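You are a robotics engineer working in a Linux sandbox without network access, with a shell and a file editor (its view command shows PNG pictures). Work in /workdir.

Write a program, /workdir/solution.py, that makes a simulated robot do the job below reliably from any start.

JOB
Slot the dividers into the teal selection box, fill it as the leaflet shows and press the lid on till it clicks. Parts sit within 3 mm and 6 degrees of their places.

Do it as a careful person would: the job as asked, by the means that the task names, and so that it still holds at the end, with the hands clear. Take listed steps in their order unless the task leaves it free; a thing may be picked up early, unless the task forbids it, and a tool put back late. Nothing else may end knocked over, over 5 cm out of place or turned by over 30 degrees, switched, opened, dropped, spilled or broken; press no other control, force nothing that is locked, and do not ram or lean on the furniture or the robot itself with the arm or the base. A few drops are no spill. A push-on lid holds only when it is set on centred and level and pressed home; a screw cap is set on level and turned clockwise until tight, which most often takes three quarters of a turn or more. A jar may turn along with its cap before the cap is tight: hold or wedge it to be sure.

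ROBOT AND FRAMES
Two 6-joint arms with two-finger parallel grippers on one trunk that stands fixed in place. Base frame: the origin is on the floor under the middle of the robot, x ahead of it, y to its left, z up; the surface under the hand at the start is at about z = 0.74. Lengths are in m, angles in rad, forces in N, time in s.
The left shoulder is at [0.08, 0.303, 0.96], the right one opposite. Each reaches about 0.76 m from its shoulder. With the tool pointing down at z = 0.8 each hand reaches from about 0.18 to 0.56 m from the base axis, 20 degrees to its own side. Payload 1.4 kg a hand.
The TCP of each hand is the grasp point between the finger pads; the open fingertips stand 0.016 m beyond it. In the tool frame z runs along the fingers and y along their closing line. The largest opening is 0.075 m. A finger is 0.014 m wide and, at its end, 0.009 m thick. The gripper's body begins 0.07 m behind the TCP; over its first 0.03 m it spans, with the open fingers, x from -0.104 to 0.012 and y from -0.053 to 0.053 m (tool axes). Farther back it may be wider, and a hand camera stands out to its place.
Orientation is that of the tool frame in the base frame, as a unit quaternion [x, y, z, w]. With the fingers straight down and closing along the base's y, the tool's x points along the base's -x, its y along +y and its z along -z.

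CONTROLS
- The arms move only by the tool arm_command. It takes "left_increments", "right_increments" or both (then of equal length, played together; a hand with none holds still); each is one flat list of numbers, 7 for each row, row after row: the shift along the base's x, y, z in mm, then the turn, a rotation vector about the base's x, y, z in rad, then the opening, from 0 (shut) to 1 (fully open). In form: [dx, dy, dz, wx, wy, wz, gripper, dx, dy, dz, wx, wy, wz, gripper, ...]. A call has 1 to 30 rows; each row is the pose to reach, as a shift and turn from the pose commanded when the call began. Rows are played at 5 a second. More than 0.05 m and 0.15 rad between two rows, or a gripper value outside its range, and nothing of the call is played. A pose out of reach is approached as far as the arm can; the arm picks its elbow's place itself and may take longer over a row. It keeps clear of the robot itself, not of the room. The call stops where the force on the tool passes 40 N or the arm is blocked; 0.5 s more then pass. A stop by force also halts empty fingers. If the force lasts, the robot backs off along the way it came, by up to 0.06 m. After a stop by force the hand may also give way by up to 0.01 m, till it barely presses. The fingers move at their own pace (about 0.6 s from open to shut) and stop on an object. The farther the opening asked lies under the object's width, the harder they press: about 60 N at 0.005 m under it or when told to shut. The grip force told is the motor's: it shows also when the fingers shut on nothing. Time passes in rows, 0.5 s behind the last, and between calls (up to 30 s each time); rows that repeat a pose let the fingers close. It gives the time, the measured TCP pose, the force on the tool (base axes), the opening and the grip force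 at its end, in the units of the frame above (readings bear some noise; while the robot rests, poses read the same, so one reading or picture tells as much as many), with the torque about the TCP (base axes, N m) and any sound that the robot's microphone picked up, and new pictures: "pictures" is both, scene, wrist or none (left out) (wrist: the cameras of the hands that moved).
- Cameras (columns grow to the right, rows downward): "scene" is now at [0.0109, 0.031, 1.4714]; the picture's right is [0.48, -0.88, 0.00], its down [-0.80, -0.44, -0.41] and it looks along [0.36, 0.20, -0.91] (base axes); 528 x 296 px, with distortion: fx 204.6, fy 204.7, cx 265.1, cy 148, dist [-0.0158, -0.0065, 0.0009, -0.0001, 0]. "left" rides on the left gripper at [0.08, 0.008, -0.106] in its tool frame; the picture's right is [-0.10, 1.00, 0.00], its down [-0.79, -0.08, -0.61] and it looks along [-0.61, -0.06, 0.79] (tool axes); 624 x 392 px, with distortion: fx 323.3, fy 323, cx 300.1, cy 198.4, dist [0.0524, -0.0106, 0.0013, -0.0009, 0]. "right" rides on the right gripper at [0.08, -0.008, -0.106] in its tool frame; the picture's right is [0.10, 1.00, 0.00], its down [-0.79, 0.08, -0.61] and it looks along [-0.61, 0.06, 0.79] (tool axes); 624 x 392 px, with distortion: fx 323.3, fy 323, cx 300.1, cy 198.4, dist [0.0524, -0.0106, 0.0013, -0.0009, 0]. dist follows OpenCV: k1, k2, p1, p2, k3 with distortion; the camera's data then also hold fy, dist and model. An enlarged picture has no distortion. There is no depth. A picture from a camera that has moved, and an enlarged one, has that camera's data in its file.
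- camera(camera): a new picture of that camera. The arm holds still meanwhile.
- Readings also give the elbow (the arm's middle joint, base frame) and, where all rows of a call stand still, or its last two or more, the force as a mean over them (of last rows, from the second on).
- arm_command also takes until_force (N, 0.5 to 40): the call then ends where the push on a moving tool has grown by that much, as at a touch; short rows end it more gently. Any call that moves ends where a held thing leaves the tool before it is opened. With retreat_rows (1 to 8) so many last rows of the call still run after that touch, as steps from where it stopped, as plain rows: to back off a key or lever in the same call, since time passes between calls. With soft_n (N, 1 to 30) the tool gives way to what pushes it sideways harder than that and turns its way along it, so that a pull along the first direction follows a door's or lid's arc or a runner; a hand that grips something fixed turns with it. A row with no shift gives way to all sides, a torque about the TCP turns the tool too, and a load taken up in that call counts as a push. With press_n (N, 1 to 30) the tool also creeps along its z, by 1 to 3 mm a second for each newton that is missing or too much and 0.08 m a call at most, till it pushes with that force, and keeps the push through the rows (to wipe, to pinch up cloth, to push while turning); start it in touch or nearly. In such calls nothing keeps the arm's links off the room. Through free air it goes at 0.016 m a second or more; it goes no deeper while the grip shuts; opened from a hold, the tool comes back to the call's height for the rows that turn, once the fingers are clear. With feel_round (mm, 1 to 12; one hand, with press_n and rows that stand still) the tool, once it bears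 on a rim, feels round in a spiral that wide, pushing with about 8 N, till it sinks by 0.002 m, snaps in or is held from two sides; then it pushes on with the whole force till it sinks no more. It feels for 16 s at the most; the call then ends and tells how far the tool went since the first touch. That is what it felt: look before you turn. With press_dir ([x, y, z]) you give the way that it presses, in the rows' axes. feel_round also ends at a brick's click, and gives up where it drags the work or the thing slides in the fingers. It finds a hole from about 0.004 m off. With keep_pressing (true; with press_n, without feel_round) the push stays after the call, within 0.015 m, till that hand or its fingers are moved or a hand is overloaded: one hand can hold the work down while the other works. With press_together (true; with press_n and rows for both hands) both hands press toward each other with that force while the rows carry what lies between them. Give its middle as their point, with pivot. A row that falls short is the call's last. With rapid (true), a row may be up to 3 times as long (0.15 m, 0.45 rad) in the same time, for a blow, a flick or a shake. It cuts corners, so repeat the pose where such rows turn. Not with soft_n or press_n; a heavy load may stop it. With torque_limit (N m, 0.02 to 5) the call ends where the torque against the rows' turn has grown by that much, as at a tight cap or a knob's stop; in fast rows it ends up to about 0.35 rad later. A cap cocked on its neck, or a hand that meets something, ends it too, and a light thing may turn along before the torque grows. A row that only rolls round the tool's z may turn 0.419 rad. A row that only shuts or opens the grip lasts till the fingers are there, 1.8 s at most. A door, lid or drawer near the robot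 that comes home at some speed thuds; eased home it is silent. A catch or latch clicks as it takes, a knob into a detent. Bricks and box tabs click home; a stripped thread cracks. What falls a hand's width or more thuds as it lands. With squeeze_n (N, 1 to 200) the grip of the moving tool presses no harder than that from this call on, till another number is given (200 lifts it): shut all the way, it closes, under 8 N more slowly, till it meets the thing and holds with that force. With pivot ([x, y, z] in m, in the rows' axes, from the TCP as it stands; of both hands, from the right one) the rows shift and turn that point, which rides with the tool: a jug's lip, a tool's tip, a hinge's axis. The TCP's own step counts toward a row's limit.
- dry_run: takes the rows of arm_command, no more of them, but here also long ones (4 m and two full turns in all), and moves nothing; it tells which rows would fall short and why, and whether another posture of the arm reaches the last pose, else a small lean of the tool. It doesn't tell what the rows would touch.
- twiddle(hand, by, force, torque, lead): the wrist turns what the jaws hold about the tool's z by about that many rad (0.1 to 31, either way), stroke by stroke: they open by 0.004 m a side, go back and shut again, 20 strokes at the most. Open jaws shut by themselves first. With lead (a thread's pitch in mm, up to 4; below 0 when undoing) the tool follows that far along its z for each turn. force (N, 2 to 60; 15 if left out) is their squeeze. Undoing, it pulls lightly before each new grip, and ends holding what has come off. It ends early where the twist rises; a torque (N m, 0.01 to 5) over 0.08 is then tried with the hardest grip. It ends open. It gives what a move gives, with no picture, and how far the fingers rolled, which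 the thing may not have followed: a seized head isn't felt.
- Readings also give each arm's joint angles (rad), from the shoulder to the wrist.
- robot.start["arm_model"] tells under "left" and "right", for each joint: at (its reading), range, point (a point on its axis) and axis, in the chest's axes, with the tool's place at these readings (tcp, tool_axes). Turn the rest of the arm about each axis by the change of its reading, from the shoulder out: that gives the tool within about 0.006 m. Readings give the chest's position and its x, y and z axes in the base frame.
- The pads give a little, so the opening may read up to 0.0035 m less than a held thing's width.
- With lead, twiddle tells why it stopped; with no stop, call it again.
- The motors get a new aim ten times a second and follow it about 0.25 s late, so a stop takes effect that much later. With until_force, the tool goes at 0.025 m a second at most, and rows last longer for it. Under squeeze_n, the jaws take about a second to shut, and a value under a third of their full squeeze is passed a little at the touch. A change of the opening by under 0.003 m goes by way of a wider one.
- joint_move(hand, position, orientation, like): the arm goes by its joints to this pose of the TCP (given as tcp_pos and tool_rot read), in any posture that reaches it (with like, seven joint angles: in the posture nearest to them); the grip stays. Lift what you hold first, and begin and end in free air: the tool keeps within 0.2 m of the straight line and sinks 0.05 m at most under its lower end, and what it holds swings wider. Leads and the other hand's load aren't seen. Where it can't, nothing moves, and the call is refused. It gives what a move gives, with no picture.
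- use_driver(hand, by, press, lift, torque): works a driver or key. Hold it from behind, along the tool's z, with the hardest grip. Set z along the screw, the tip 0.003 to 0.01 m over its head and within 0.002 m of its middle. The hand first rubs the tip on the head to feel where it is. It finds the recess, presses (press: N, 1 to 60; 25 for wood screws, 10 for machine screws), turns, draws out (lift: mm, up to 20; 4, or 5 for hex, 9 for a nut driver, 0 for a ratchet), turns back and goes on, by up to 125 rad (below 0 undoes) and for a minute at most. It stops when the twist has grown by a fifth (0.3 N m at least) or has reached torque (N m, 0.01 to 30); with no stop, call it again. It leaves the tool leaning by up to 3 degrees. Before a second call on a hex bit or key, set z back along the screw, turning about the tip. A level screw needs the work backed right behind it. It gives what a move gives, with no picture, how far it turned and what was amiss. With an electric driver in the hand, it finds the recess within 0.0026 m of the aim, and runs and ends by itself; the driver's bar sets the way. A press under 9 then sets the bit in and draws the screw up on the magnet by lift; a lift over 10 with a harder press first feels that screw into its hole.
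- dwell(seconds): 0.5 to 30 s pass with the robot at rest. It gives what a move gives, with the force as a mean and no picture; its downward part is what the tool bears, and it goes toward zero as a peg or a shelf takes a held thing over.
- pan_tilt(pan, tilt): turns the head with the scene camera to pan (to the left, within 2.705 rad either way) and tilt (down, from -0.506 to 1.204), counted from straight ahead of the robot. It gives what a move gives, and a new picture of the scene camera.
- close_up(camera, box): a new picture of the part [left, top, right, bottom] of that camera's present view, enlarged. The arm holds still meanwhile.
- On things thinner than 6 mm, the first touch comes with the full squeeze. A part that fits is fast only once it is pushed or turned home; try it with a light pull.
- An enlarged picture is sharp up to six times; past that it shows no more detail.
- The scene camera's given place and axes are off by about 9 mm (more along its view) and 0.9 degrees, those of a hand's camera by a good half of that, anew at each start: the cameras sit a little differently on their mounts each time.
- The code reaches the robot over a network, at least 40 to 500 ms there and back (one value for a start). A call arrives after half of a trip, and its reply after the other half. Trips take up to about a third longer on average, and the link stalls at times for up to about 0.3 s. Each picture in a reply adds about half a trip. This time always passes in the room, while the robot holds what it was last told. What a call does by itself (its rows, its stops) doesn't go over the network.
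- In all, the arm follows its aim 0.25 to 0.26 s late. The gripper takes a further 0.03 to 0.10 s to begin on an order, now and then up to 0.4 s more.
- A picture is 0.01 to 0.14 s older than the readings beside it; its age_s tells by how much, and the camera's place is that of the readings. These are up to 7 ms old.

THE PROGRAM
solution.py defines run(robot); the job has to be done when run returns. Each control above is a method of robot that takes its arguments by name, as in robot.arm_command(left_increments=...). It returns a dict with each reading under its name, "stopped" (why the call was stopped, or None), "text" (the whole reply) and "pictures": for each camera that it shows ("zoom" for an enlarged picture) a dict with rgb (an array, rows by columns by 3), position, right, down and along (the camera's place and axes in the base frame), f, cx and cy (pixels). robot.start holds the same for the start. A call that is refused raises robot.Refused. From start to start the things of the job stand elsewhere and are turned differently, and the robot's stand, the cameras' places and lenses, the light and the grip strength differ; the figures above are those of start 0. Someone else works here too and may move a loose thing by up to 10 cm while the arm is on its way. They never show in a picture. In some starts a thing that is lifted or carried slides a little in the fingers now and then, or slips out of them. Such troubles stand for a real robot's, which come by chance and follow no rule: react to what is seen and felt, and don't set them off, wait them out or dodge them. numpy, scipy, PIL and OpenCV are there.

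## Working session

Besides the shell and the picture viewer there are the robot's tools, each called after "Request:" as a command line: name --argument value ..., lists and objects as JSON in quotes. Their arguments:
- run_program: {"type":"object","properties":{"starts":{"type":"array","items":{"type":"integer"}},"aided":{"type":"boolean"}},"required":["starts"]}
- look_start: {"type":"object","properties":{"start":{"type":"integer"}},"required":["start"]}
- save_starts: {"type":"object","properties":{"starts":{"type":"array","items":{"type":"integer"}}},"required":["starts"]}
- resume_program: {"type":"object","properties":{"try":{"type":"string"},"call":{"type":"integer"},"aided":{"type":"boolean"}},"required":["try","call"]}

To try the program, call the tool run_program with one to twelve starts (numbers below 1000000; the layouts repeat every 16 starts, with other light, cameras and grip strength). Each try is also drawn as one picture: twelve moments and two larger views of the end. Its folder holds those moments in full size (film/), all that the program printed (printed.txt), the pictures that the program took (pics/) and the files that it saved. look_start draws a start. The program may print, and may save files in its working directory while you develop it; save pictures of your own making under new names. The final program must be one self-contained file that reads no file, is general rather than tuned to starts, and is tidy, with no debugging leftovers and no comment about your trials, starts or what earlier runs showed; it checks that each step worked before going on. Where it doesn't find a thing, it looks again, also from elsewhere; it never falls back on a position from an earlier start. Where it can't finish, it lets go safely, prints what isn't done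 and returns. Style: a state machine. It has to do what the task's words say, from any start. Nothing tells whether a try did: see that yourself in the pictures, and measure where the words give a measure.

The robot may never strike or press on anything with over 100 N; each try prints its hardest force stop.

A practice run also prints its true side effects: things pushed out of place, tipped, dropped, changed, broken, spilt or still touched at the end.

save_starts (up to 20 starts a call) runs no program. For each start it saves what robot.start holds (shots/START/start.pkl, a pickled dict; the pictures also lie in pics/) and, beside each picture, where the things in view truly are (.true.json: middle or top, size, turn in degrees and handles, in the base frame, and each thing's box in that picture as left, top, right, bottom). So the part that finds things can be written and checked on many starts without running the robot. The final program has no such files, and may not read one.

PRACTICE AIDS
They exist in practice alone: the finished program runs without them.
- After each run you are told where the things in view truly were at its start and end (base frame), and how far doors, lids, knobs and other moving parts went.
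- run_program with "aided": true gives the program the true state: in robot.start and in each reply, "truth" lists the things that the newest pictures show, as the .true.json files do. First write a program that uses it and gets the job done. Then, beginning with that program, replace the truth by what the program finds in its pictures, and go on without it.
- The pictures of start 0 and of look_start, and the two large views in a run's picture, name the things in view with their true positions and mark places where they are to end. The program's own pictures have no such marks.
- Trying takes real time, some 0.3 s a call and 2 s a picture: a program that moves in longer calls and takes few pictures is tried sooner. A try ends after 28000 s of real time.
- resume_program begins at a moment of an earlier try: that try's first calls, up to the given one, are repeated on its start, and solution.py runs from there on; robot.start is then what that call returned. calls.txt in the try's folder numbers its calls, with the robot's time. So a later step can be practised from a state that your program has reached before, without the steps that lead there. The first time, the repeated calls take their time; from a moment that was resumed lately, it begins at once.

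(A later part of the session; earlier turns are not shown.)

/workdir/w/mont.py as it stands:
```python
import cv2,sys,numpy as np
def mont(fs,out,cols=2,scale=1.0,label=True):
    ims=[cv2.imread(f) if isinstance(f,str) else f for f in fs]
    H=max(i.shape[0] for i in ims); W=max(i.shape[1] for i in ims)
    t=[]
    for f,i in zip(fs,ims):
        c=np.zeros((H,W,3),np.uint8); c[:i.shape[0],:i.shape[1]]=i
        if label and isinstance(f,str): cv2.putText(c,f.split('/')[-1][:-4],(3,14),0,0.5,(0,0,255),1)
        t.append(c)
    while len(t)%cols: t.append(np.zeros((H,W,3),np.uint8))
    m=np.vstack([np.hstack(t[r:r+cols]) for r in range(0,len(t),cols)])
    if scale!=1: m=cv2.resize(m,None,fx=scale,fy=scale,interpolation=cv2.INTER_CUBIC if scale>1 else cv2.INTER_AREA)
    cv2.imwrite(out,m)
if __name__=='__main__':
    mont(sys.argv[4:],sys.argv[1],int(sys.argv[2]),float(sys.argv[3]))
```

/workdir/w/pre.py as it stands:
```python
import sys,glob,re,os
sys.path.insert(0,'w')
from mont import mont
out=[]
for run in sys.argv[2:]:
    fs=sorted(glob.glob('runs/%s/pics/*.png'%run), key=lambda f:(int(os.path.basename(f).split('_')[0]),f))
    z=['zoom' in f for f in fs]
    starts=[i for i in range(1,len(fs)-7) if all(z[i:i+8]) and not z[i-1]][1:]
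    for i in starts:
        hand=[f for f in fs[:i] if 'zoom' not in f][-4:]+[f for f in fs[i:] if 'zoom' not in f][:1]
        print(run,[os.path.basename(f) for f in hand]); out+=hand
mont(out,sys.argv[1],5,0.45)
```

View /workdir/runs/070_start327/film.png

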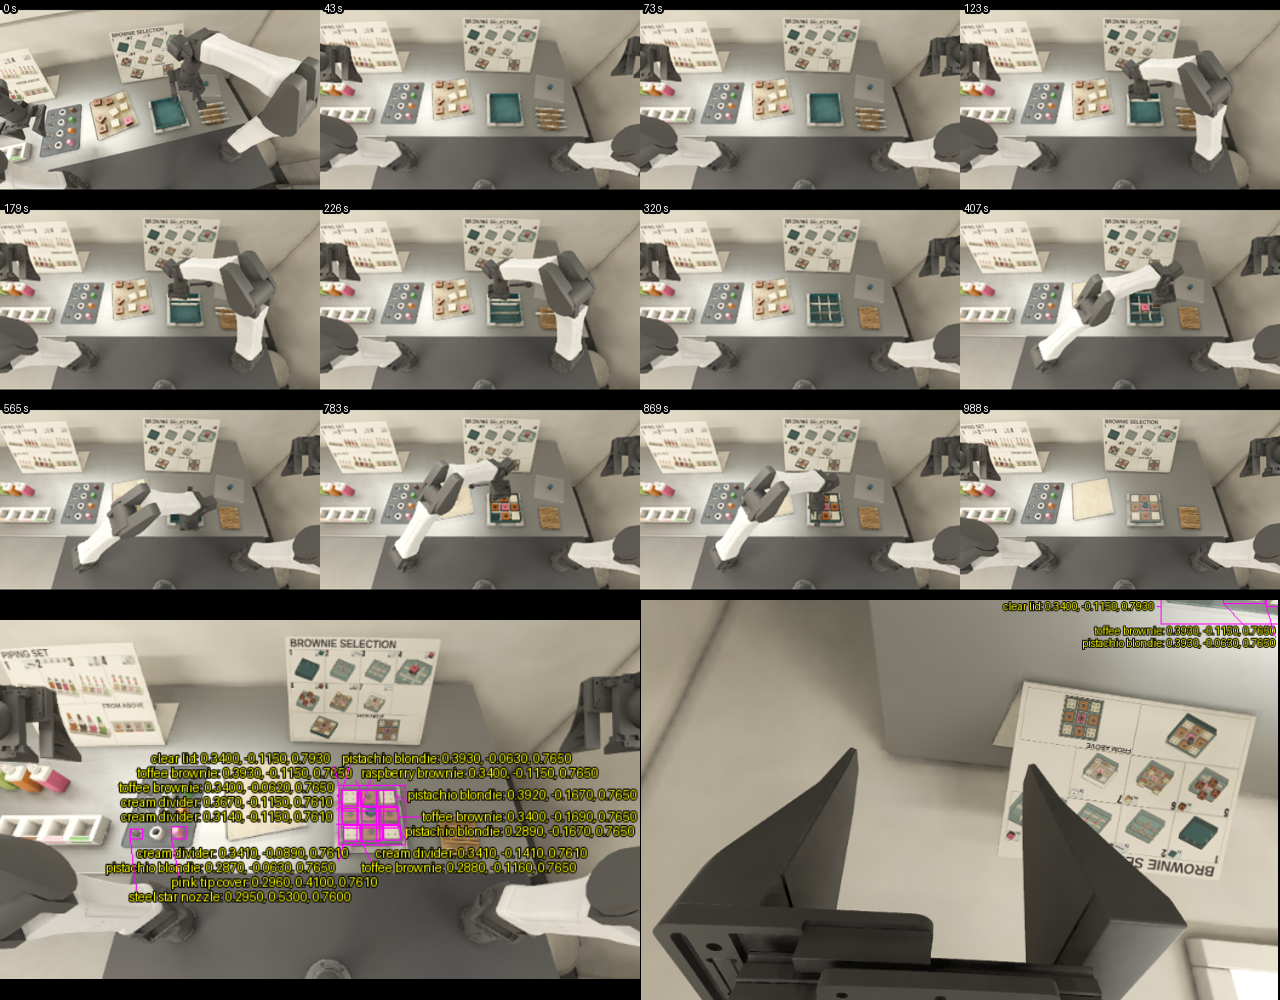

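```bash
cd /workdir && python3 w/pre.py w/m1.png 070_start325 && python3 w/pre.py w/m2.png 070_start330 && python3 w/pre.py w/m3.png 070_start328 070_start340 070_start341 070_start342
```

```text
070_start325 ['350_left.png', '352_left.png', '356_left.png', '358_left.png', '383_left.png']
070_start325 ['383_left.png', '386_left.png', '391_left.png', '394_left.png', '425_left.png']
070_start325 ['425_left.png', '428_left.png', '432_left.png', '436_left.png', '463_left.png']
070_start330 ['308_left.png', '310_left.png', '315_left.png', '317_left.png', '334_left.png']
070_start330 ['369_left.png', '375_left.png', '388_left.png', '393_right.png', '414_left.png']
070_start330 ['414_left.png', '416_left.png', '420_left.png', '423_left.png', '445_left.png']
070_start328 ['494_left.png', '499_left.png', '501_left.png', '503_left.png', '519_left.png']
070_start340 ['215_right.png', '221_right.png', '225_left.png', '228_left.png', '244_left.png']
070_start341 ['464_right.png', '467_right.png', '469_right.png', '475_right.png', '493_right.png']
070_start342 ['396_right.png', '401_right.png', '406_left.png', '408_left.png', '423_left.png']
```

View /workdir/w/m1.png

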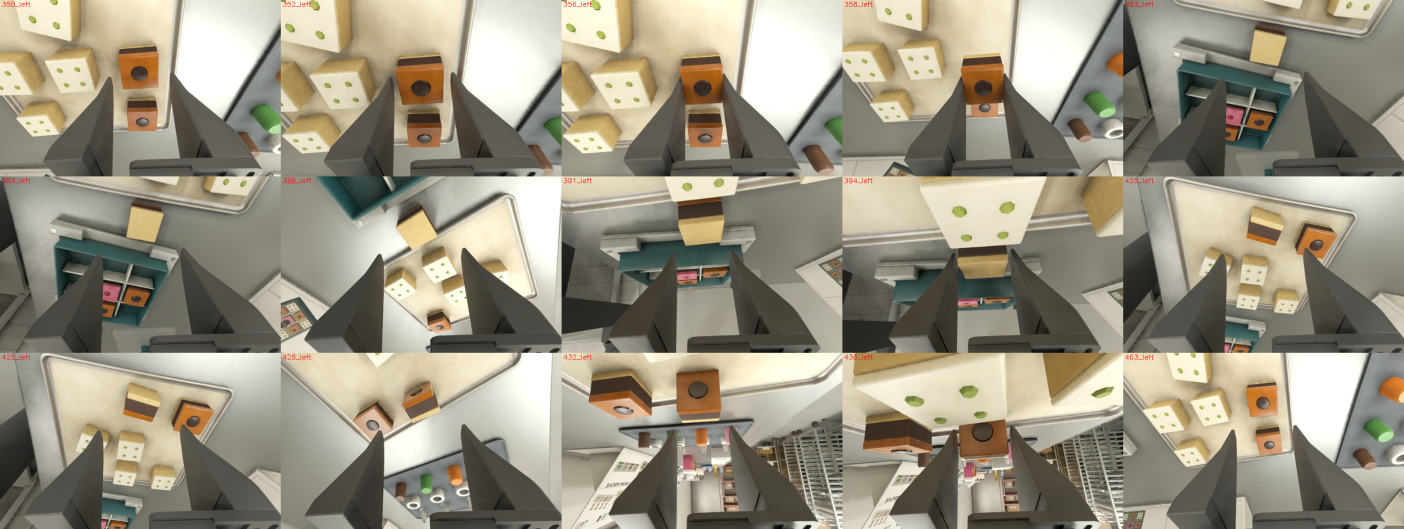

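View /workdir/w/m2.png

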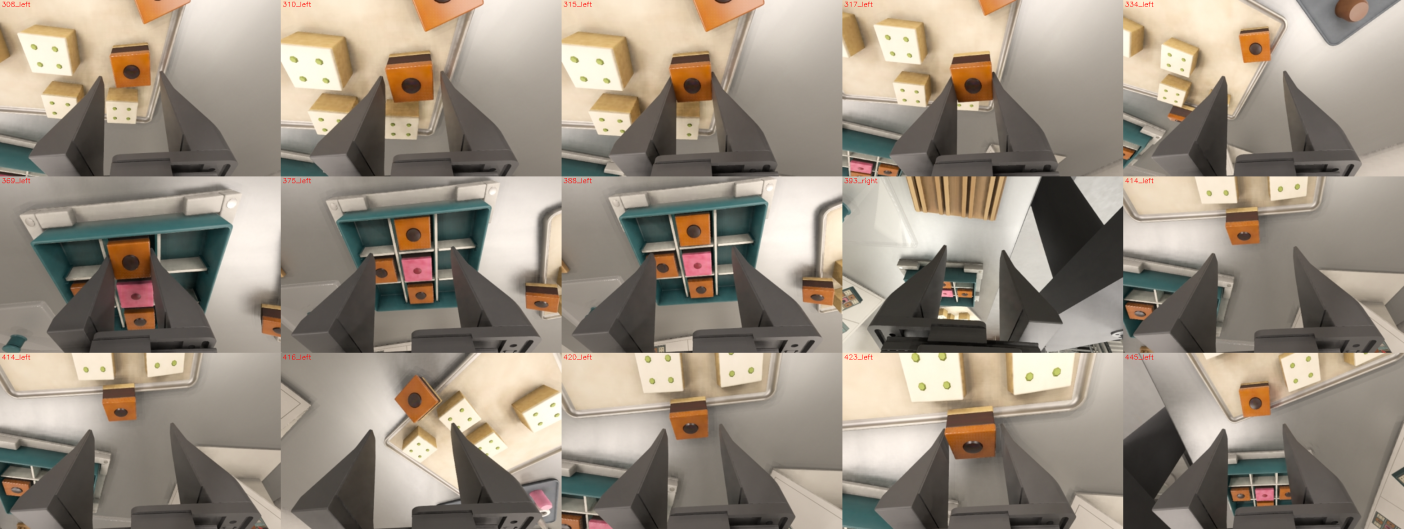

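View /workdir/w/m3.png

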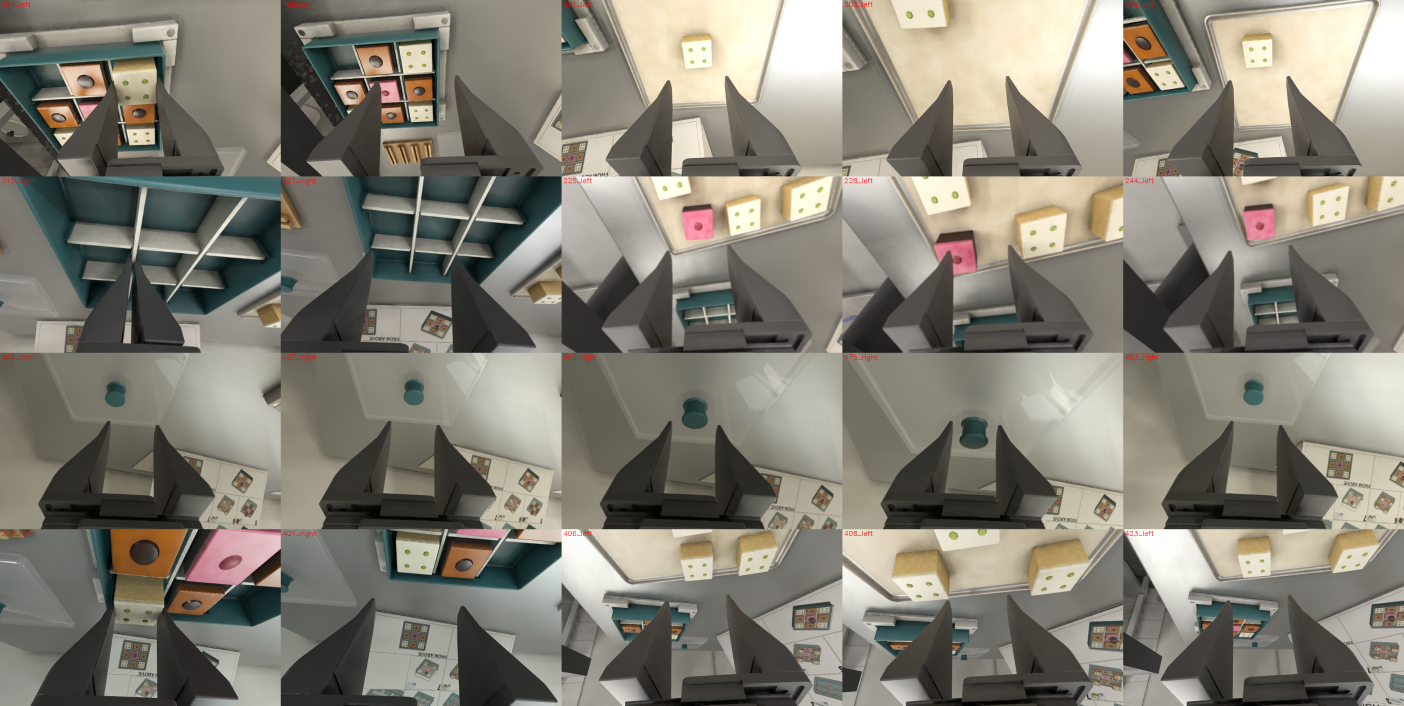

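```bash
cd /workdir && sed -n 1,560p solution.py
```

```text
"""Slot the dividers into the teal selection box, fill it as the leaflet shows and press the lid on.

The head's camera finds the box and the loose parts. The arms' readings are too coarse for the
fits, so each hand's camera keeps track of where the hand truly is by the edges of the box and
the parts. The class Job holds the state machine; each part goes through the states

    choose > scout > take_aim > grasp > carry > align > (lower or press) > let_go > inspect

and a state whose check fails leads to one that mends it, or at last to give_up.
Poses are 4 x 4 matrices; a twist is a shift followed by a rotation vector.
"""

from collections import Counter, namedtuple
from contextlib import suppress
from functools import cache, cached_property, partial
from itertools import combinations, islice, product
from operator import itemgetter

import cv2
import numpy as np
from scipy.ndimage import gaussian_filter1d, map_coordinates, maximum_filter
from scipy.spatial.transform import Rotation

X, Y, Z = np.eye(3)
MM = 0.001


# ---------------------------------------------------------------- geometry

def turn(w):
    return cv2.Rodrigues(np.asarray(w, float))[0]


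def turn_vector(R):
    return Rotation.from_matrix(R).as_rotvec()


def frame(p=(0, 0, 0), R=None):
    T = np.eye(4)
    T[:3, 3] = p
    if R is not None:
        T[:3, :3] = R
    return T


def level(p, yaw=0.0):
    return frame(p, turn(Z * yaw))


def inverse(T):
    return frame(-T[:3, :3].T @ T[:3, 3], T[:3, :3].T)


def apply(T, points):
    return np.asarray(points, float) @ T[:3, :3].T + T[:3, 3]


def from_twist(v):
    return frame(v[:3], turn(v[3:]))


def to_twist(T):
    return np.r_[T[:3, 3], turn_vector(T[:3, :3])]


def raised(T, height):
    return frame(Z * height) @ T


def yaw_of(T):
    return np.arctan2(T[1, 0], T[0, 0])


def wrap(angle, period=2 * np.pi):
    return (angle + period / 2) % period - period / 2


def unit(v):
    return v / np.maximum(np.linalg.norm(v, axis=-1, keepdims=True), 1e-12)


def skew(v):
    return np.cross(np.eye(3), v)


def spread(*sigmas):
    return np.diag(np.square(np.hstack(sigmas)))


def hand_down(p, yaw=0.0, pitch=0.0):
    """Tool pose with the fingers down; pitch leans them away from the hand's camera."""
    return frame(p, turn(Z * yaw) @ turn(-Y * pitch) @ np.diag([-1.0, 1.0, -1.0]))


# ---------------------------------------------------------------- pictures and edge fitting

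TEAL, DUSKY = np.array([-1.0, 0.5, 0.5]), np.array([-1.0, 0.3, 0.3])
LIGHT = np.array([0.4, 0.3, 0.3])

# How many pixels to either side of a model's edges the rounds of a fit look.
REACHES, FAR_REACHES = (8, 4, 2.5, 2), (20, 12, 6, 4, 2.5, 2)


class View:
    """A picture with its lens, its place in the world and the pixels hidden by the hand."""

    def __init__(self, picture):
        self.picture = picture
        self.rgb = np.asarray(picture["rgb"], np.float32)
        self.size = np.array(self.rgb.shape[1::-1])
        axes = np.array([picture["right"], picture["down"], picture["along"]]).T
        self.pose = frame(picture["position"], Rotation.from_matrix(axes).as_matrix())
        self.focal = np.array([picture["f"], picture.get("fy", picture["f"])])
        self.centre = np.array([picture["cx"], picture["cy"]])
        self.dist = np.array(picture.get("dist", np.zeros(5)), float)
        self.hidden = np.zeros(self.rgb.shape[:2], np.uint8)
        self.reading = None

    @cached_property
    def slopes(self):
        soft = cv2.GaussianBlur(self.rgb, (0, 0), 1.2)
        return np.stack(np.gradient(soft, axis=(1, 0)), -1)

    @cached_property
    def tints(self):
        """Redness, yellowness and lightness in logarithms, less the picture's colour cast."""
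        tints = np.log(self.rgb + 10) @ np.float32([[1, 0, 1 / 3], [-1, 1, 1 / 3], [0, -1, 1 / 3]])
        hues, grey = tints[::4, ::4, :2].reshape(-1, 2), np.zeros(2)
        for radius in (0.25, 0.15, 0.1):
            near = np.linalg.norm(hues - grey, axis=1) < radius
            grey = np.median(hues[near], 0) if near.any() else grey
        return tints - np.float32([*grey, 0])

    def project(self, points):
        """Pixels of points that are given in the camera's frame."""
        depth = np.maximum(points[..., 2], 1e-3)
        x, y = (np.clip(points[..., i] / depth, -1.6, 1.6) for i in (0, 1))
        k1, k2, p1, p2, k3 = self.dist
        r2 = x * x + y * y
        k = 1 + r2 * (k1 + r2 * (k2 + r2 * k3))
        bent = [x * k + 2 * p1 * x * y + p2 * (r2 + 2 * x * x), y * k + p1 * (r2 + 2 * y * y) + 2 * p2 * x * y]
        return np.stack(bent, -1) * self.focal + self.centre

    def pixels(self, world_points):
        return self.project(apply(inverse(self.pose), world_points))

    def colours(self, uv):
        where = [uv[..., 1], uv[..., 0]]
        return np.stack([map_coordinates(self.rgb[..., c], where, order=1, mode="nearest") for c in range(3)], -1)

    def tints_at(self, world_points):
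        """The tints at those of some points that the picture shows."""
        uv = self.pixels(world_points)
        where = uv[self.shows(uv)].T[::-1]
        return np.stack([map_coordinates(self.tints[..., c], where, order=1) for c in range(3)], -1)

    def shows(self, uv):
        cell = np.clip(np.round(uv).astype(int), 0, self.size - 1)
        inside = np.all((uv > 3) & (uv < self.size - 4), -1)
        return inside & (self.hidden[cell[..., 1], cell[..., 0]] == 0)

    def outline(self, points):
        return cv2.convexHull(np.round(self.project(points)).astype(np.int32))

    def hide(self, points, margin):
        """Mark the outline of points in the camera's frame as hidden."""
        hull = self.outline(points)
        cv2.fillConvexPoly(self.hidden, hull, 1)
        cv2.polylines(self.hidden, [hull], True, 1, 2 * margin + 1)


class Edge:
    """Points along an edge of a model. Going outward the picture drops in `tone`, changes in any
    way if that is None, or has a thin bright line in it if `line` is set."""

    def __init__(self, points, along, outward, tone=None, least=2.5, line=False, span=1.5):
        self.points = points
        self.along, self.outward = (np.broadcast_to(v, points.shape) for v in (along, outward))
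        self.tone, self.least, self.line, self.span = tone, least, line, span

    def moved(self, T):
        along, outward = (v @ T[:3, :3].T for v in (self.along, self.outward))
        return Edge(apply(T, self.points), along, outward, self.tone, self.least, self.line, self.span)

    def pictured(self, view, T):
        """The points that a view shows, their pixels, and the ways along and out across the edge."""
        uv = view.project(apply(T, self.points))
        seen = view.shows(uv)
        points, uv = self.points[seen], uv[seen]
        along = unit(view.project(apply(T, points + self.along[seen] * 1e-4)) - uv)
        across = along[:, ::-1] * [1, -1]
        outward = view.project(apply(T, points + self.outward[seen] * 1e-4)) - uv
        return points, uv, along, across * np.where(np.sum(across * outward, 1) < 0, -1, 1)[:, None]


def steps_to(span, step):
    count = int(round(span / step))
    return np.arange(-count, count + 1) * step


def search(view, T, model, *ranges):
    """The pose near T at which a model's edges stand out best. The ranges are (axis, values),
    with the axes of a twist: 0 to 2 shift and 3 to 5 turn."""
    grids = [[np.zeros(1)] * 3, [np.zeros(1)] * 3]
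    for axis, values in ranges:
        grids[axis // 3][axis % 3] = values
    shifts, spins = (np.stack(np.meshgrid(*grid), -1).reshape(-1, 3) for grid in grids)
    best = (-np.inf, T)
    for spin in spins:
        turned = T @ frame(R=turn(spin))
        votes, count = np.zeros(len(shifts)), 10
        for edge in model(inverse(turned)[:3, 3]):
            points, _, _, across = edge.pictured(view, turned)
            uv = view.project(apply(turned, points) + (shifts @ T[:3, :3].T)[:, None])
            cell = np.clip(np.round(uv).astype(int), 0, view.size - 1)
            slope = np.einsum("spcd,pd->spc", view.slopes[cell[..., 1], cell[..., 0]], across)
            strength = np.linalg.norm(slope, axis=2) if edge.tone is None else -slope @ edge.tone
            votes += np.sum(view.shows(uv) * strength / (np.abs(strength) + 3 * edge.least), 1)
            count += len(points)
        if votes.max() / count > best[0]:
            best = (votes.max() / count, T @ frame(shifts[np.argmax(votes)], turn(spin)))
    return best[1]


def trace(view, T, edge, reach):
    """Look for an edge within `reach` pixels of where the model's pose T puts it."""
    points, uv, along, across = edge.pictured(view, T)
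    steps = np.arange(-reach - 4, reach + 4.1, 0.5)
    grid = uv[:, None] + steps[:, None] * across[:, None]
    strip = np.mean([view.colours(grid + k * along[:, None]) for k in np.arange(-edge.span, edge.span + 0.1, 1.5)], 0)
    if edge.line:
        strength = -4 * gaussian_filter1d(strip @ edge.tone, 2.4, axis=1, order=2)
    else:
        slope = 2 * gaussian_filter1d(strip, 1.5, axis=1, order=1)
        strength = np.linalg.norm(slope, axis=2) if edge.tone is None else -slope @ edge.tone
    left, mid, right = strength[:, 7:-9], strength[:, 8:-8], strength[:, 9:-7]
    peaks = mid * ((mid >= left) & (mid > right) & (mid > edge.least))
    best = np.argmax(peaks / (1 + (steps[8:-8] / reach) ** 2), 1)
    rows = np.arange(len(points))
    a, b, c = left[rows, best], mid[rows, best], right[rows, best]
    offset = steps[8:-8][best] + np.clip(0.25 * (a - c) / np.minimum(a - 2 * b + c, -1e-6), -0.5, 0.5)
    hits = uv + offset[:, None] * across
    found = (peaks[rows, best] > 0) & view.shows(hits)
    return points[found], hits[found], across[found], len(points)


class Fit:
    """Pose T of a model in a camera's frame, from its edges and from an expected pose with the
    covariance `doubt`. `share` is the part of the visible edge points that agree with it."""

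    def __init__(self, view, model, expected, doubt, guess, reaches):
        self.T = expected if guess is None else guess
        self.doubt, self.share, self.count = doubt, 0.0, 0
        prior = np.linalg.inv(doubt)
        for reach in reaches:
            traces = [trace(view, self.T, edge, reach) for edge in model(inverse(self.T)[:3, 3])]
            if sum(len(t[0]) for t in traces) < 6:
                self.share, self.count = 0.0, 0
                break
            points, hits, across = (np.concatenate([t[i] for t in traces]) for i in range(3))
            scale = max(reach / 4, 0.5)

            def misses(T):
                return np.sum((view.project(apply(T, points)) - hits) * across, 1)

            for _ in range(4):
                miss = misses(self.T)
                J = np.array([misses(self.T @ from_twist(d)) - miss for d in 1e-6 * np.eye(6)]).T / 1e-6
                weight = 1 / (1 + (miss / scale) ** 2) / (1 + scale ** 2)
                self.doubt = np.linalg.inv(J.T @ (J * weight[:, None]) + prior)
                pull = J.T @ (weight * miss) + prior @ to_twist(inverse(expected) @ self.T)
                self.T = self.T @ from_twist(-self.doubt @ pull)
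            self.count = int(np.sum(np.abs(misses(self.T)) < 1.0))
            self.share = self.count / sum(t[3] for t in traces)
        self.shift = to_twist(inverse(expected) @ self.T)
        self.surprise = float(np.sqrt(self.shift @ prior @ self.shift))


def best_fit(view, model, expected, doubt, guesses=(None,), reaches=REACHES):
    """The fit, from one of several first guesses, that the most edge points agree with."""
    fit = max((Fit(view, model, expected, doubt, guess, reaches) for guess in guesses), key=lambda fit: fit.count)
    return fit


# ---------------------------------------------------------------- the parts and the fingers

TABLE = 0.74
SIDES = np.array([X, Y, -X, -Y])

# The box's frame lies in the middle of its rim, at the rim's top.
BOX_TOP = TABLE + 45 * MM
BOX_HALF, RIM_RADIUS, BOX_DEPTH = 81 * MM, 1.5 * MM, 35.5 * MM
SLOT, CELL = 26 * MM, 52.3 * MM
DIVIDER = np.array([155, 3, 22]) * MM
BROWNIE, BROWNIE_HEIGHT = 40 * MM, 30 * MM
LID_HALF = 84.3 * MM
RACK_TOP, RACKED_TOP, TRAYED_TOP = TABLE + 12 * MM, TABLE + 30 * MM, TABLE + 33.5 * MM

# A finger's edges in the tool's frame (mm); y counts outward from its pad.
FINGER_FRONT = 6.0
FINGER_OUTER = np.array([[-36, -24, -14, -6, -2, 2, 8, 14], [17.2, 12.27, 8.0, 5.81, 5.32, 4.58, 3.53, 2.48]])
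FINGER_BACK = np.array([[-40, -30, -20, -10, 0, 8, 15], [-65.9, -51.4, -38.1, -29.5, -19.9, -12.9, -7.0],
                        [1.68, 2.39, 0.94, 0.43, -0.31, -0.42, -0.31]])
FINGER_TIP = 16 * MM
FULL_OPENING = 75 * MM


def square(half, steps):
    """Points on the sides of a level square, at some steps from the middle of each."""
    return np.concatenate([normal * half + steps[:, None] * np.cross(Z, normal) for normal in SIDES])


def finger_edges(opening):
    edges = []
    for side in (-1, 1):
        z = np.linspace(13, -35, 25)
        outer = np.c_[np.full(25, FINGER_FRONT), side * np.interp(z, *FINGER_OUTER), z]
        z = np.linspace(13, -39, 18)
        back = np.c_[np.interp(z, *FINGER_BACK[:2]), side * np.interp(z, *FINGER_BACK[::2]), z]
        pad = side * Y * opening / 2
        for points, outward in ((outer, side * Y), (back, -side * Y)):
            edges.append(Edge(points * MM + pad, unit(np.gradient(points, axis=0)), outward, least=6))
        tip = np.array([FINGER_FRONT * MM, side * MM, FINGER_TIP]) + pad
        edges.append(Edge(np.tile(tip, (4, 1)), Y, Z, least=6))
    return edges


def box_edges(eye, tone=TEAL):
    """The rim's outline against what is not of its tone, and the light line round the floor."""
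    edges = []
    for normal in SIDES:
        along = np.cross(Z, normal)
        s = np.linspace(-72, 72, 37)[:, None] * MM
        axis = normal * (BOX_HALF - RIM_RADIUS) - Z * RIM_RADIUS
        outward = unit(np.cross(axis - eye, along))
        outward *= np.sign(outward @ normal)
        beyond = eye @ normal - (BOX_HALF - RIM_RADIUS)
        if beyond < -4 * MM:
            edges.append(Edge(axis + outward * RIM_RADIUS + s * along, along, outward, tone))
        elif beyond > 4 * MM:
            edges.append(Edge(axis - outward * RIM_RADIUS + s * along, along, -outward, Y))
        if beyond < -20 * MM:
            floor = normal * 77.1 * MM - Z * 34.5 * MM + s[np.abs(np.abs(s[:, 0]) - SLOT) > 9 * MM] * along
            at_rim = floor + (eye - floor) * (-floor[:, 2:] / (eye[2] - floor[:, 2:]))
            edges.append(Edge(floor[np.abs(at_rim[:, :2]).max(1) < 76 * MM], along, normal, X, 0.8, line=True))
    return edges


def aim_at_box(view, T):
    """Turn the box's expected pose T in the camera's frame till it covers the teal patch."""
    corners = np.array([[x, y, z] for x in (-1, 1) for y in (-1, 1) for z in (-0.4, 0)]) * BOX_HALF
    outline = np.concatenate([np.linspace(a, b, 9) for a in corners for b in corners])
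    step, pad = 4, 18
    small = view.size // step
    shape = np.zeros(small[::-1] + 2 * pad, np.float32)
    hull = cv2.convexHull(np.round(view.project(apply(T, outline)) / step + pad).astype(np.int32))
    cv2.fillConvexPoly(shape, hull, 1)
    teal = np.where(view.rgb @ TEAL > 0.12 * view.rgb[..., 1] + 3, 1.0, -1.0) * (view.hidden == 0)
    teal = cv2.resize(teal.astype(np.float32), tuple(small.tolist()), interpolation=cv2.INTER_AREA)
    best = cv2.minMaxLoc(cv2.matchTemplate(shape, teal, cv2.TM_CCORR))[3]
    du, dv = (pad - np.array(best)) * step / view.focal
    return frame(R=turn([-dv, du, 0])) @ T


def box_guesses(view, T, span):
    """Poses near T that cover the teal patch, from nearer to farther by a part `span` of the distance."""
    return [aim_at_box(view, frame(k * T[:3, 3]) @ T) for k in steps_to(span, span / 3)]


def teal_share(view, T):
    """The part of the box's rim, at the pose T in the camera's frame, that the picture shows as teal."""
    rim = square(BOX_HALF - RIM_RADIUS, steps_to(72 * MM, 4 * MM))
    return np.sum(view.tints_at(apply(view.pose @ T, rim))[:, 0] < -0.1) / len(rim)


def circle(radius, z, angles, centre=(0, 0), **looks):
    out = np.c_[np.cos(angles), np.sin(angles), 0 * angles]
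    return Edge(out * radius + [*centre, z], np.cross(Z, out), out, **looks)


def dot_edges(kind):
    angles = np.linspace(0, 2 * np.pi, 8 if len(kind.dots) > 1 else 20, endpoint=False)
    return [circle(kind.dot_radius, 0.2 * MM, angles, dot, tone=-LIGHT) for dot in kind.dots]


def brownie_edges(eye, kind, width=BROWNIE, boxed=False):
    """The top's far edges, the layers of the near sides and the dots; `width` is that along y."""
    edges = []
    for normal in SIDES:
        along = np.cross(Z, normal)
        s = np.linspace(-16, 16, 13)[:, None] * MM * along
        beyond = eye @ normal - BROWNIE / 2
        if beyond > 0.11 * eye[2]:
            layers = kind.layers[:1] if boxed else kind.layers
            edges += [Edge(normal * BROWNIE / 2 - Z * depth + s, along, -Z) for depth in layers]
        elif beyond < 0.025 * eye[2]:
            axis = normal * (BROWNIE / 2 - 1.1 * MM) - Z * 1.1 * MM
            outward = unit(np.cross(axis - eye, along))
            outward *= np.sign(outward @ normal)
            edges.append(Edge(axis + outward * 1.1 * MM + s, along, outward, least=1.5))
    edges += dot_edges(kind)
    for edge in edges:
        edge.points = edge.points * [1, width / BROWNIE, 1]
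    return edges


def divider_edges(eye, _kind, racked=False):
    """In the rack, the top's edges. Over the box, the outline, whether seen from above or side on."""
    s = np.linspace(-72, 72, 37)[:, None] * MM
    whole = s[np.abs(np.abs(s[:, 0]) - SLOT) > 5 * MM]
    half, near = DIVIDER / 2, Y * np.sign(eye[1])
    side_on = abs(eye[1]) > 0.2 * eye[2] and not racked
    inner = np.abs(whole[:, 0]) < (40 * MM if racked else 1)
    edges = []
    for part, tone in ((whole[inner], LIGHT if racked or side_on else -TEAL), (whole[~inner], None)):
        edges += [Edge(part * X - near * half[1], X, -near, tone, 4),
                  Edge(part * X + near * half[1] - Z * (0 if racked else DIVIDER[2]), X, near, tone, 4)]
    for end in (X, -X):
        facing = eye @ end > half[0]
        if side_on:
            corner = end * half[0] + near * half[1] * (-1 if facing else 1)
            edges.append(Edge(corner - Z * np.linspace(5, 17, 7)[:, None] * MM, Z, end, least=4, span=0))
        else:
            corner = end * (half[0] - MM) - Z * (DIVIDER[2] - MM if facing else MM)
            edges.append(Edge(np.tile(corner, (4, 1)), Y, end, least=3, span=0))
    return edges


def knob_edges(eye, _kind):
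    """The outline of the teal knob on the clear lid; all round it there is more red."""
    heading = np.arctan2(eye[1], eye[0])
    return [circle(13.55 * MM, -0.4 * MM, heading + np.pi + np.linspace(-1.6, 1.6, 19), tone=-X),
            circle(13.85 * MM, -21 * MM, heading + np.linspace(-1.1, 1.1, 13), tone=-X)]


# The squeeze, the opening that the fingers may not pass, the least and most opening of a sound hold,
# and the opening beyond which it is a light one.
Grip = namedtuple("Grip", "squeeze stop least most light", defaults=[np.inf])


class Kind:
    """A kind of part, with how it is seen and gripped. A part's frame lies in the middle of its top."""

    # How far over its grip the hand takes aim, and how freely the part may lie by then.
    hover, play = 25 * MM, spread([3 * MM] * 2, 1.0 * MM, [0.01] * 2, 0.05)
    # How far beyond its place, down and towards the robot, the soft arm must be free to aim as it presses.
    leeway = np.eye(4)

    def __init__(self, name, edges, size, turns, depth, wide, parted, grip, **looks):
        self.name, self.edges, self.size = name, edges, np.array(size)
        self.turns = [level(0, 2 * np.pi * i / turns) for i in range(turns)]
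        self.depth, self.wide, self.parted = (length * MM for length in (depth, wide, parted))
        self.grip = grip
        # How high over the box's rim it is carried: a wide part hangs lower if it tilts in the fingers.
        self.headroom = 12 * MM + 0.18 * (size[0] - BROWNIE)
        self.__dict__.update(looks)
        self.corners = np.array([[x, y, z] for x in (-0.5, 0.5) for y in (-0.5, 0.5) for z in (0, -1)]) * self.size

    def model(self, **options):
        return lambda eye: self.edges(eye, self, **options)

    def hand_on(self, pitch, depth=None):
        """The tool's pose, in the part's frame, for a grip that leans by `pitch`."""
        T = hand_down(0, 0, pitch)
        T[:3, 3] = Z * (6 * MM * abs(np.sin(pitch)) - (depth or self.depth)) - T[:3, :3] @ [-2 * MM, 0, FINGER_TIP]
        return T

    def nearest(self, pose, other):
        """The one among a part's like poses that is turned most nearly as another pose."""
        return max((pose @ T for T in self.turns), key=lambda T: T[:3, 0] @ other[:3, 0])


def divider(name):
    return Kind(name, divider_edges, DIVIDER, 2, depth=9, wide=22, parted=18, grip=Grip(40, 0, 1 * MM, 5 * MM))


def brownie(name, grip, foods, layers, dot_radius, dots=((0, 0),)):
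    """`foods` are those of the dots and then of the layers from the top down; `layers` are the depths between them."""
    return Kind(name, brownie_edges, (BROWNIE, BROWNIE, BROWNIE_HEIGHT), 4, depth=9, wide=55, parted=46, grip=grip,
                foods=foods.split(), layers=np.array(layers) * MM, dot_radius=dot_radius * MM, dots=np.array(dots) * MM)


FUDGY = Grip(1.3, 32.5 * MM, 24 * MM, 38.4 * MM, 36.5 * MM)
CAKEY = Grip(1.5, 0, 24 * MM, 39.8 * MM, 39.35 * MM)
NOTCH_UP, NOTCH_DOWN = divider("notch-up divider"), divider("notch-down divider")
RASPBERRY = brownie("raspberry brownie", FUDGY, "pink pink chocolate chocolate", (4.5, 28.9), 5.95)
TOFFEE = brownie("toffee brownie", FUDGY, "chocolate caramel chocolate cake", (6.4, 21), 8.95)
PISTACHIO = brownie("pistachio blondie", CAKEY, "nut white cake cake", (0.9, 28.9), 2.8,
                    [(x, y) for x in (-9, 9) for y in (-9, 9)])
LID = Kind("lid", knob_edges, (2 * LID_HALF, 2 * LID_HALF, 33 * MM), 4, depth=16, wide=45, parted=45,
           leeway=frame([-20 * MM, 0, -50 * MM]),
           grip=Grip(40, 0, 20 * MM, 31 * MM), play=spread([3 * MM] * 3, [0.04] * 2, 0.001))
DIVIDERS, BROWNIES = (NOTCH_UP, NOTCH_DOWN), (RASPBERRY, TOFFEE, PISTACHIO)


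class Part:
    def __init__(self, kind, pose):
        self.kind, self.pose = kind, pose

    def distance(self, pose):
        return np.linalg.norm(self.pose[:2, 3] - pose[:2, 3])


def in_cells(kind, *cells):
    return [Part(kind, level([i * CELL, j * CELL, BROWNIE_HEIGHT - BOX_DEPTH])) for i, j in cells]


# The leaflet's steps, as places in the box's frame.
DIVIDER_TOP = -13 * MM
LEAFLET = [*(Part(NOTCH_UP, level([x, 0, DIVIDER_TOP], np.pi / 2)) for x in (SLOT, -SLOT)),
           *(Part(NOTCH_DOWN, level([0, y, DIVIDER_TOP])) for y in (SLOT, -SLOT)),
           *in_cells(RASPBERRY, (0, 0)),
           *in_cells(TOFFEE, (0, -1), (1, 0), (-1, 0), (0, 1)),
           *in_cells(PISTACHIO, (1, -1), (-1, -1), (1, 1), (-1, 1)),
           Part(LID, level(Z * 24.5 * MM))]


# ---------------------------------------------------------------- finding things

class Plan:
    """The tints of some views, laid flat onto a level plane."""

    STEP = 1.5 * MM

    def __init__(self, views, height, low, high):
        self.views = views
        x, y = (np.arange(a, b, self.STEP) for a, b in zip(low, high))
        self.points = np.stack(np.broadcast_arrays(x[:, None], y, height), -1)
        tints, nearest = np.zeros(self.points.shape, np.float32), np.zeros(self.points.shape[:2])
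        for view in views:
            uv = view.pixels(self.points).astype(np.float32)
            inward = self.inward(view, uv)
            better = inward > nearest
            tints[better] = cv2.remap(view.tints, uv[..., 0], uv[..., 1], cv2.INTER_LINEAR)[better]
            nearest[better] = inward[better]
        self.red, self.yellow, self.light = np.moveaxis(tints, 2, 0)
        self.seen = nearest > 0

    @staticmethod
    def inward(view, uv):
        return np.min(np.minimum(uv, view.size - uv), -1) * view.shows(uv)

    def best_view(self, point):
        return max(self.views, key=lambda view: self.inward(view, view.pixels(point)))

    def covers(self, part):
        corners = apply(part.pose, part.kind.corners * [1, 1, 0])
        cells = np.round((corners - self.points[0, 0])[:, :2] / self.STEP).astype(int)
        return np.all((cells >= 0) & (cells < self.seen.shape)) and self.seen[tuple(cells.T)].all()

    def mean(self, values, outer, inner=0.0):
        """The mean of the seen values in a ring round each point."""
        radius = np.hypot(*np.meshgrid(*[steps_to(outer, self.STEP)] * 2))
        ring = ((radius <= outer) & (radius >= inner)).astype(np.float32)
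        total, weight = (cv2.filter2D(np.float32(v * self.seen), -1, ring) for v in (values, 1))
        return total / np.maximum(weight, 0.6 * ring.sum())

    def peaks(self, score, least, apart, most):
        tops = np.argwhere((score > least) & (score >= maximum_filter(score, 5)))
        found = []
```

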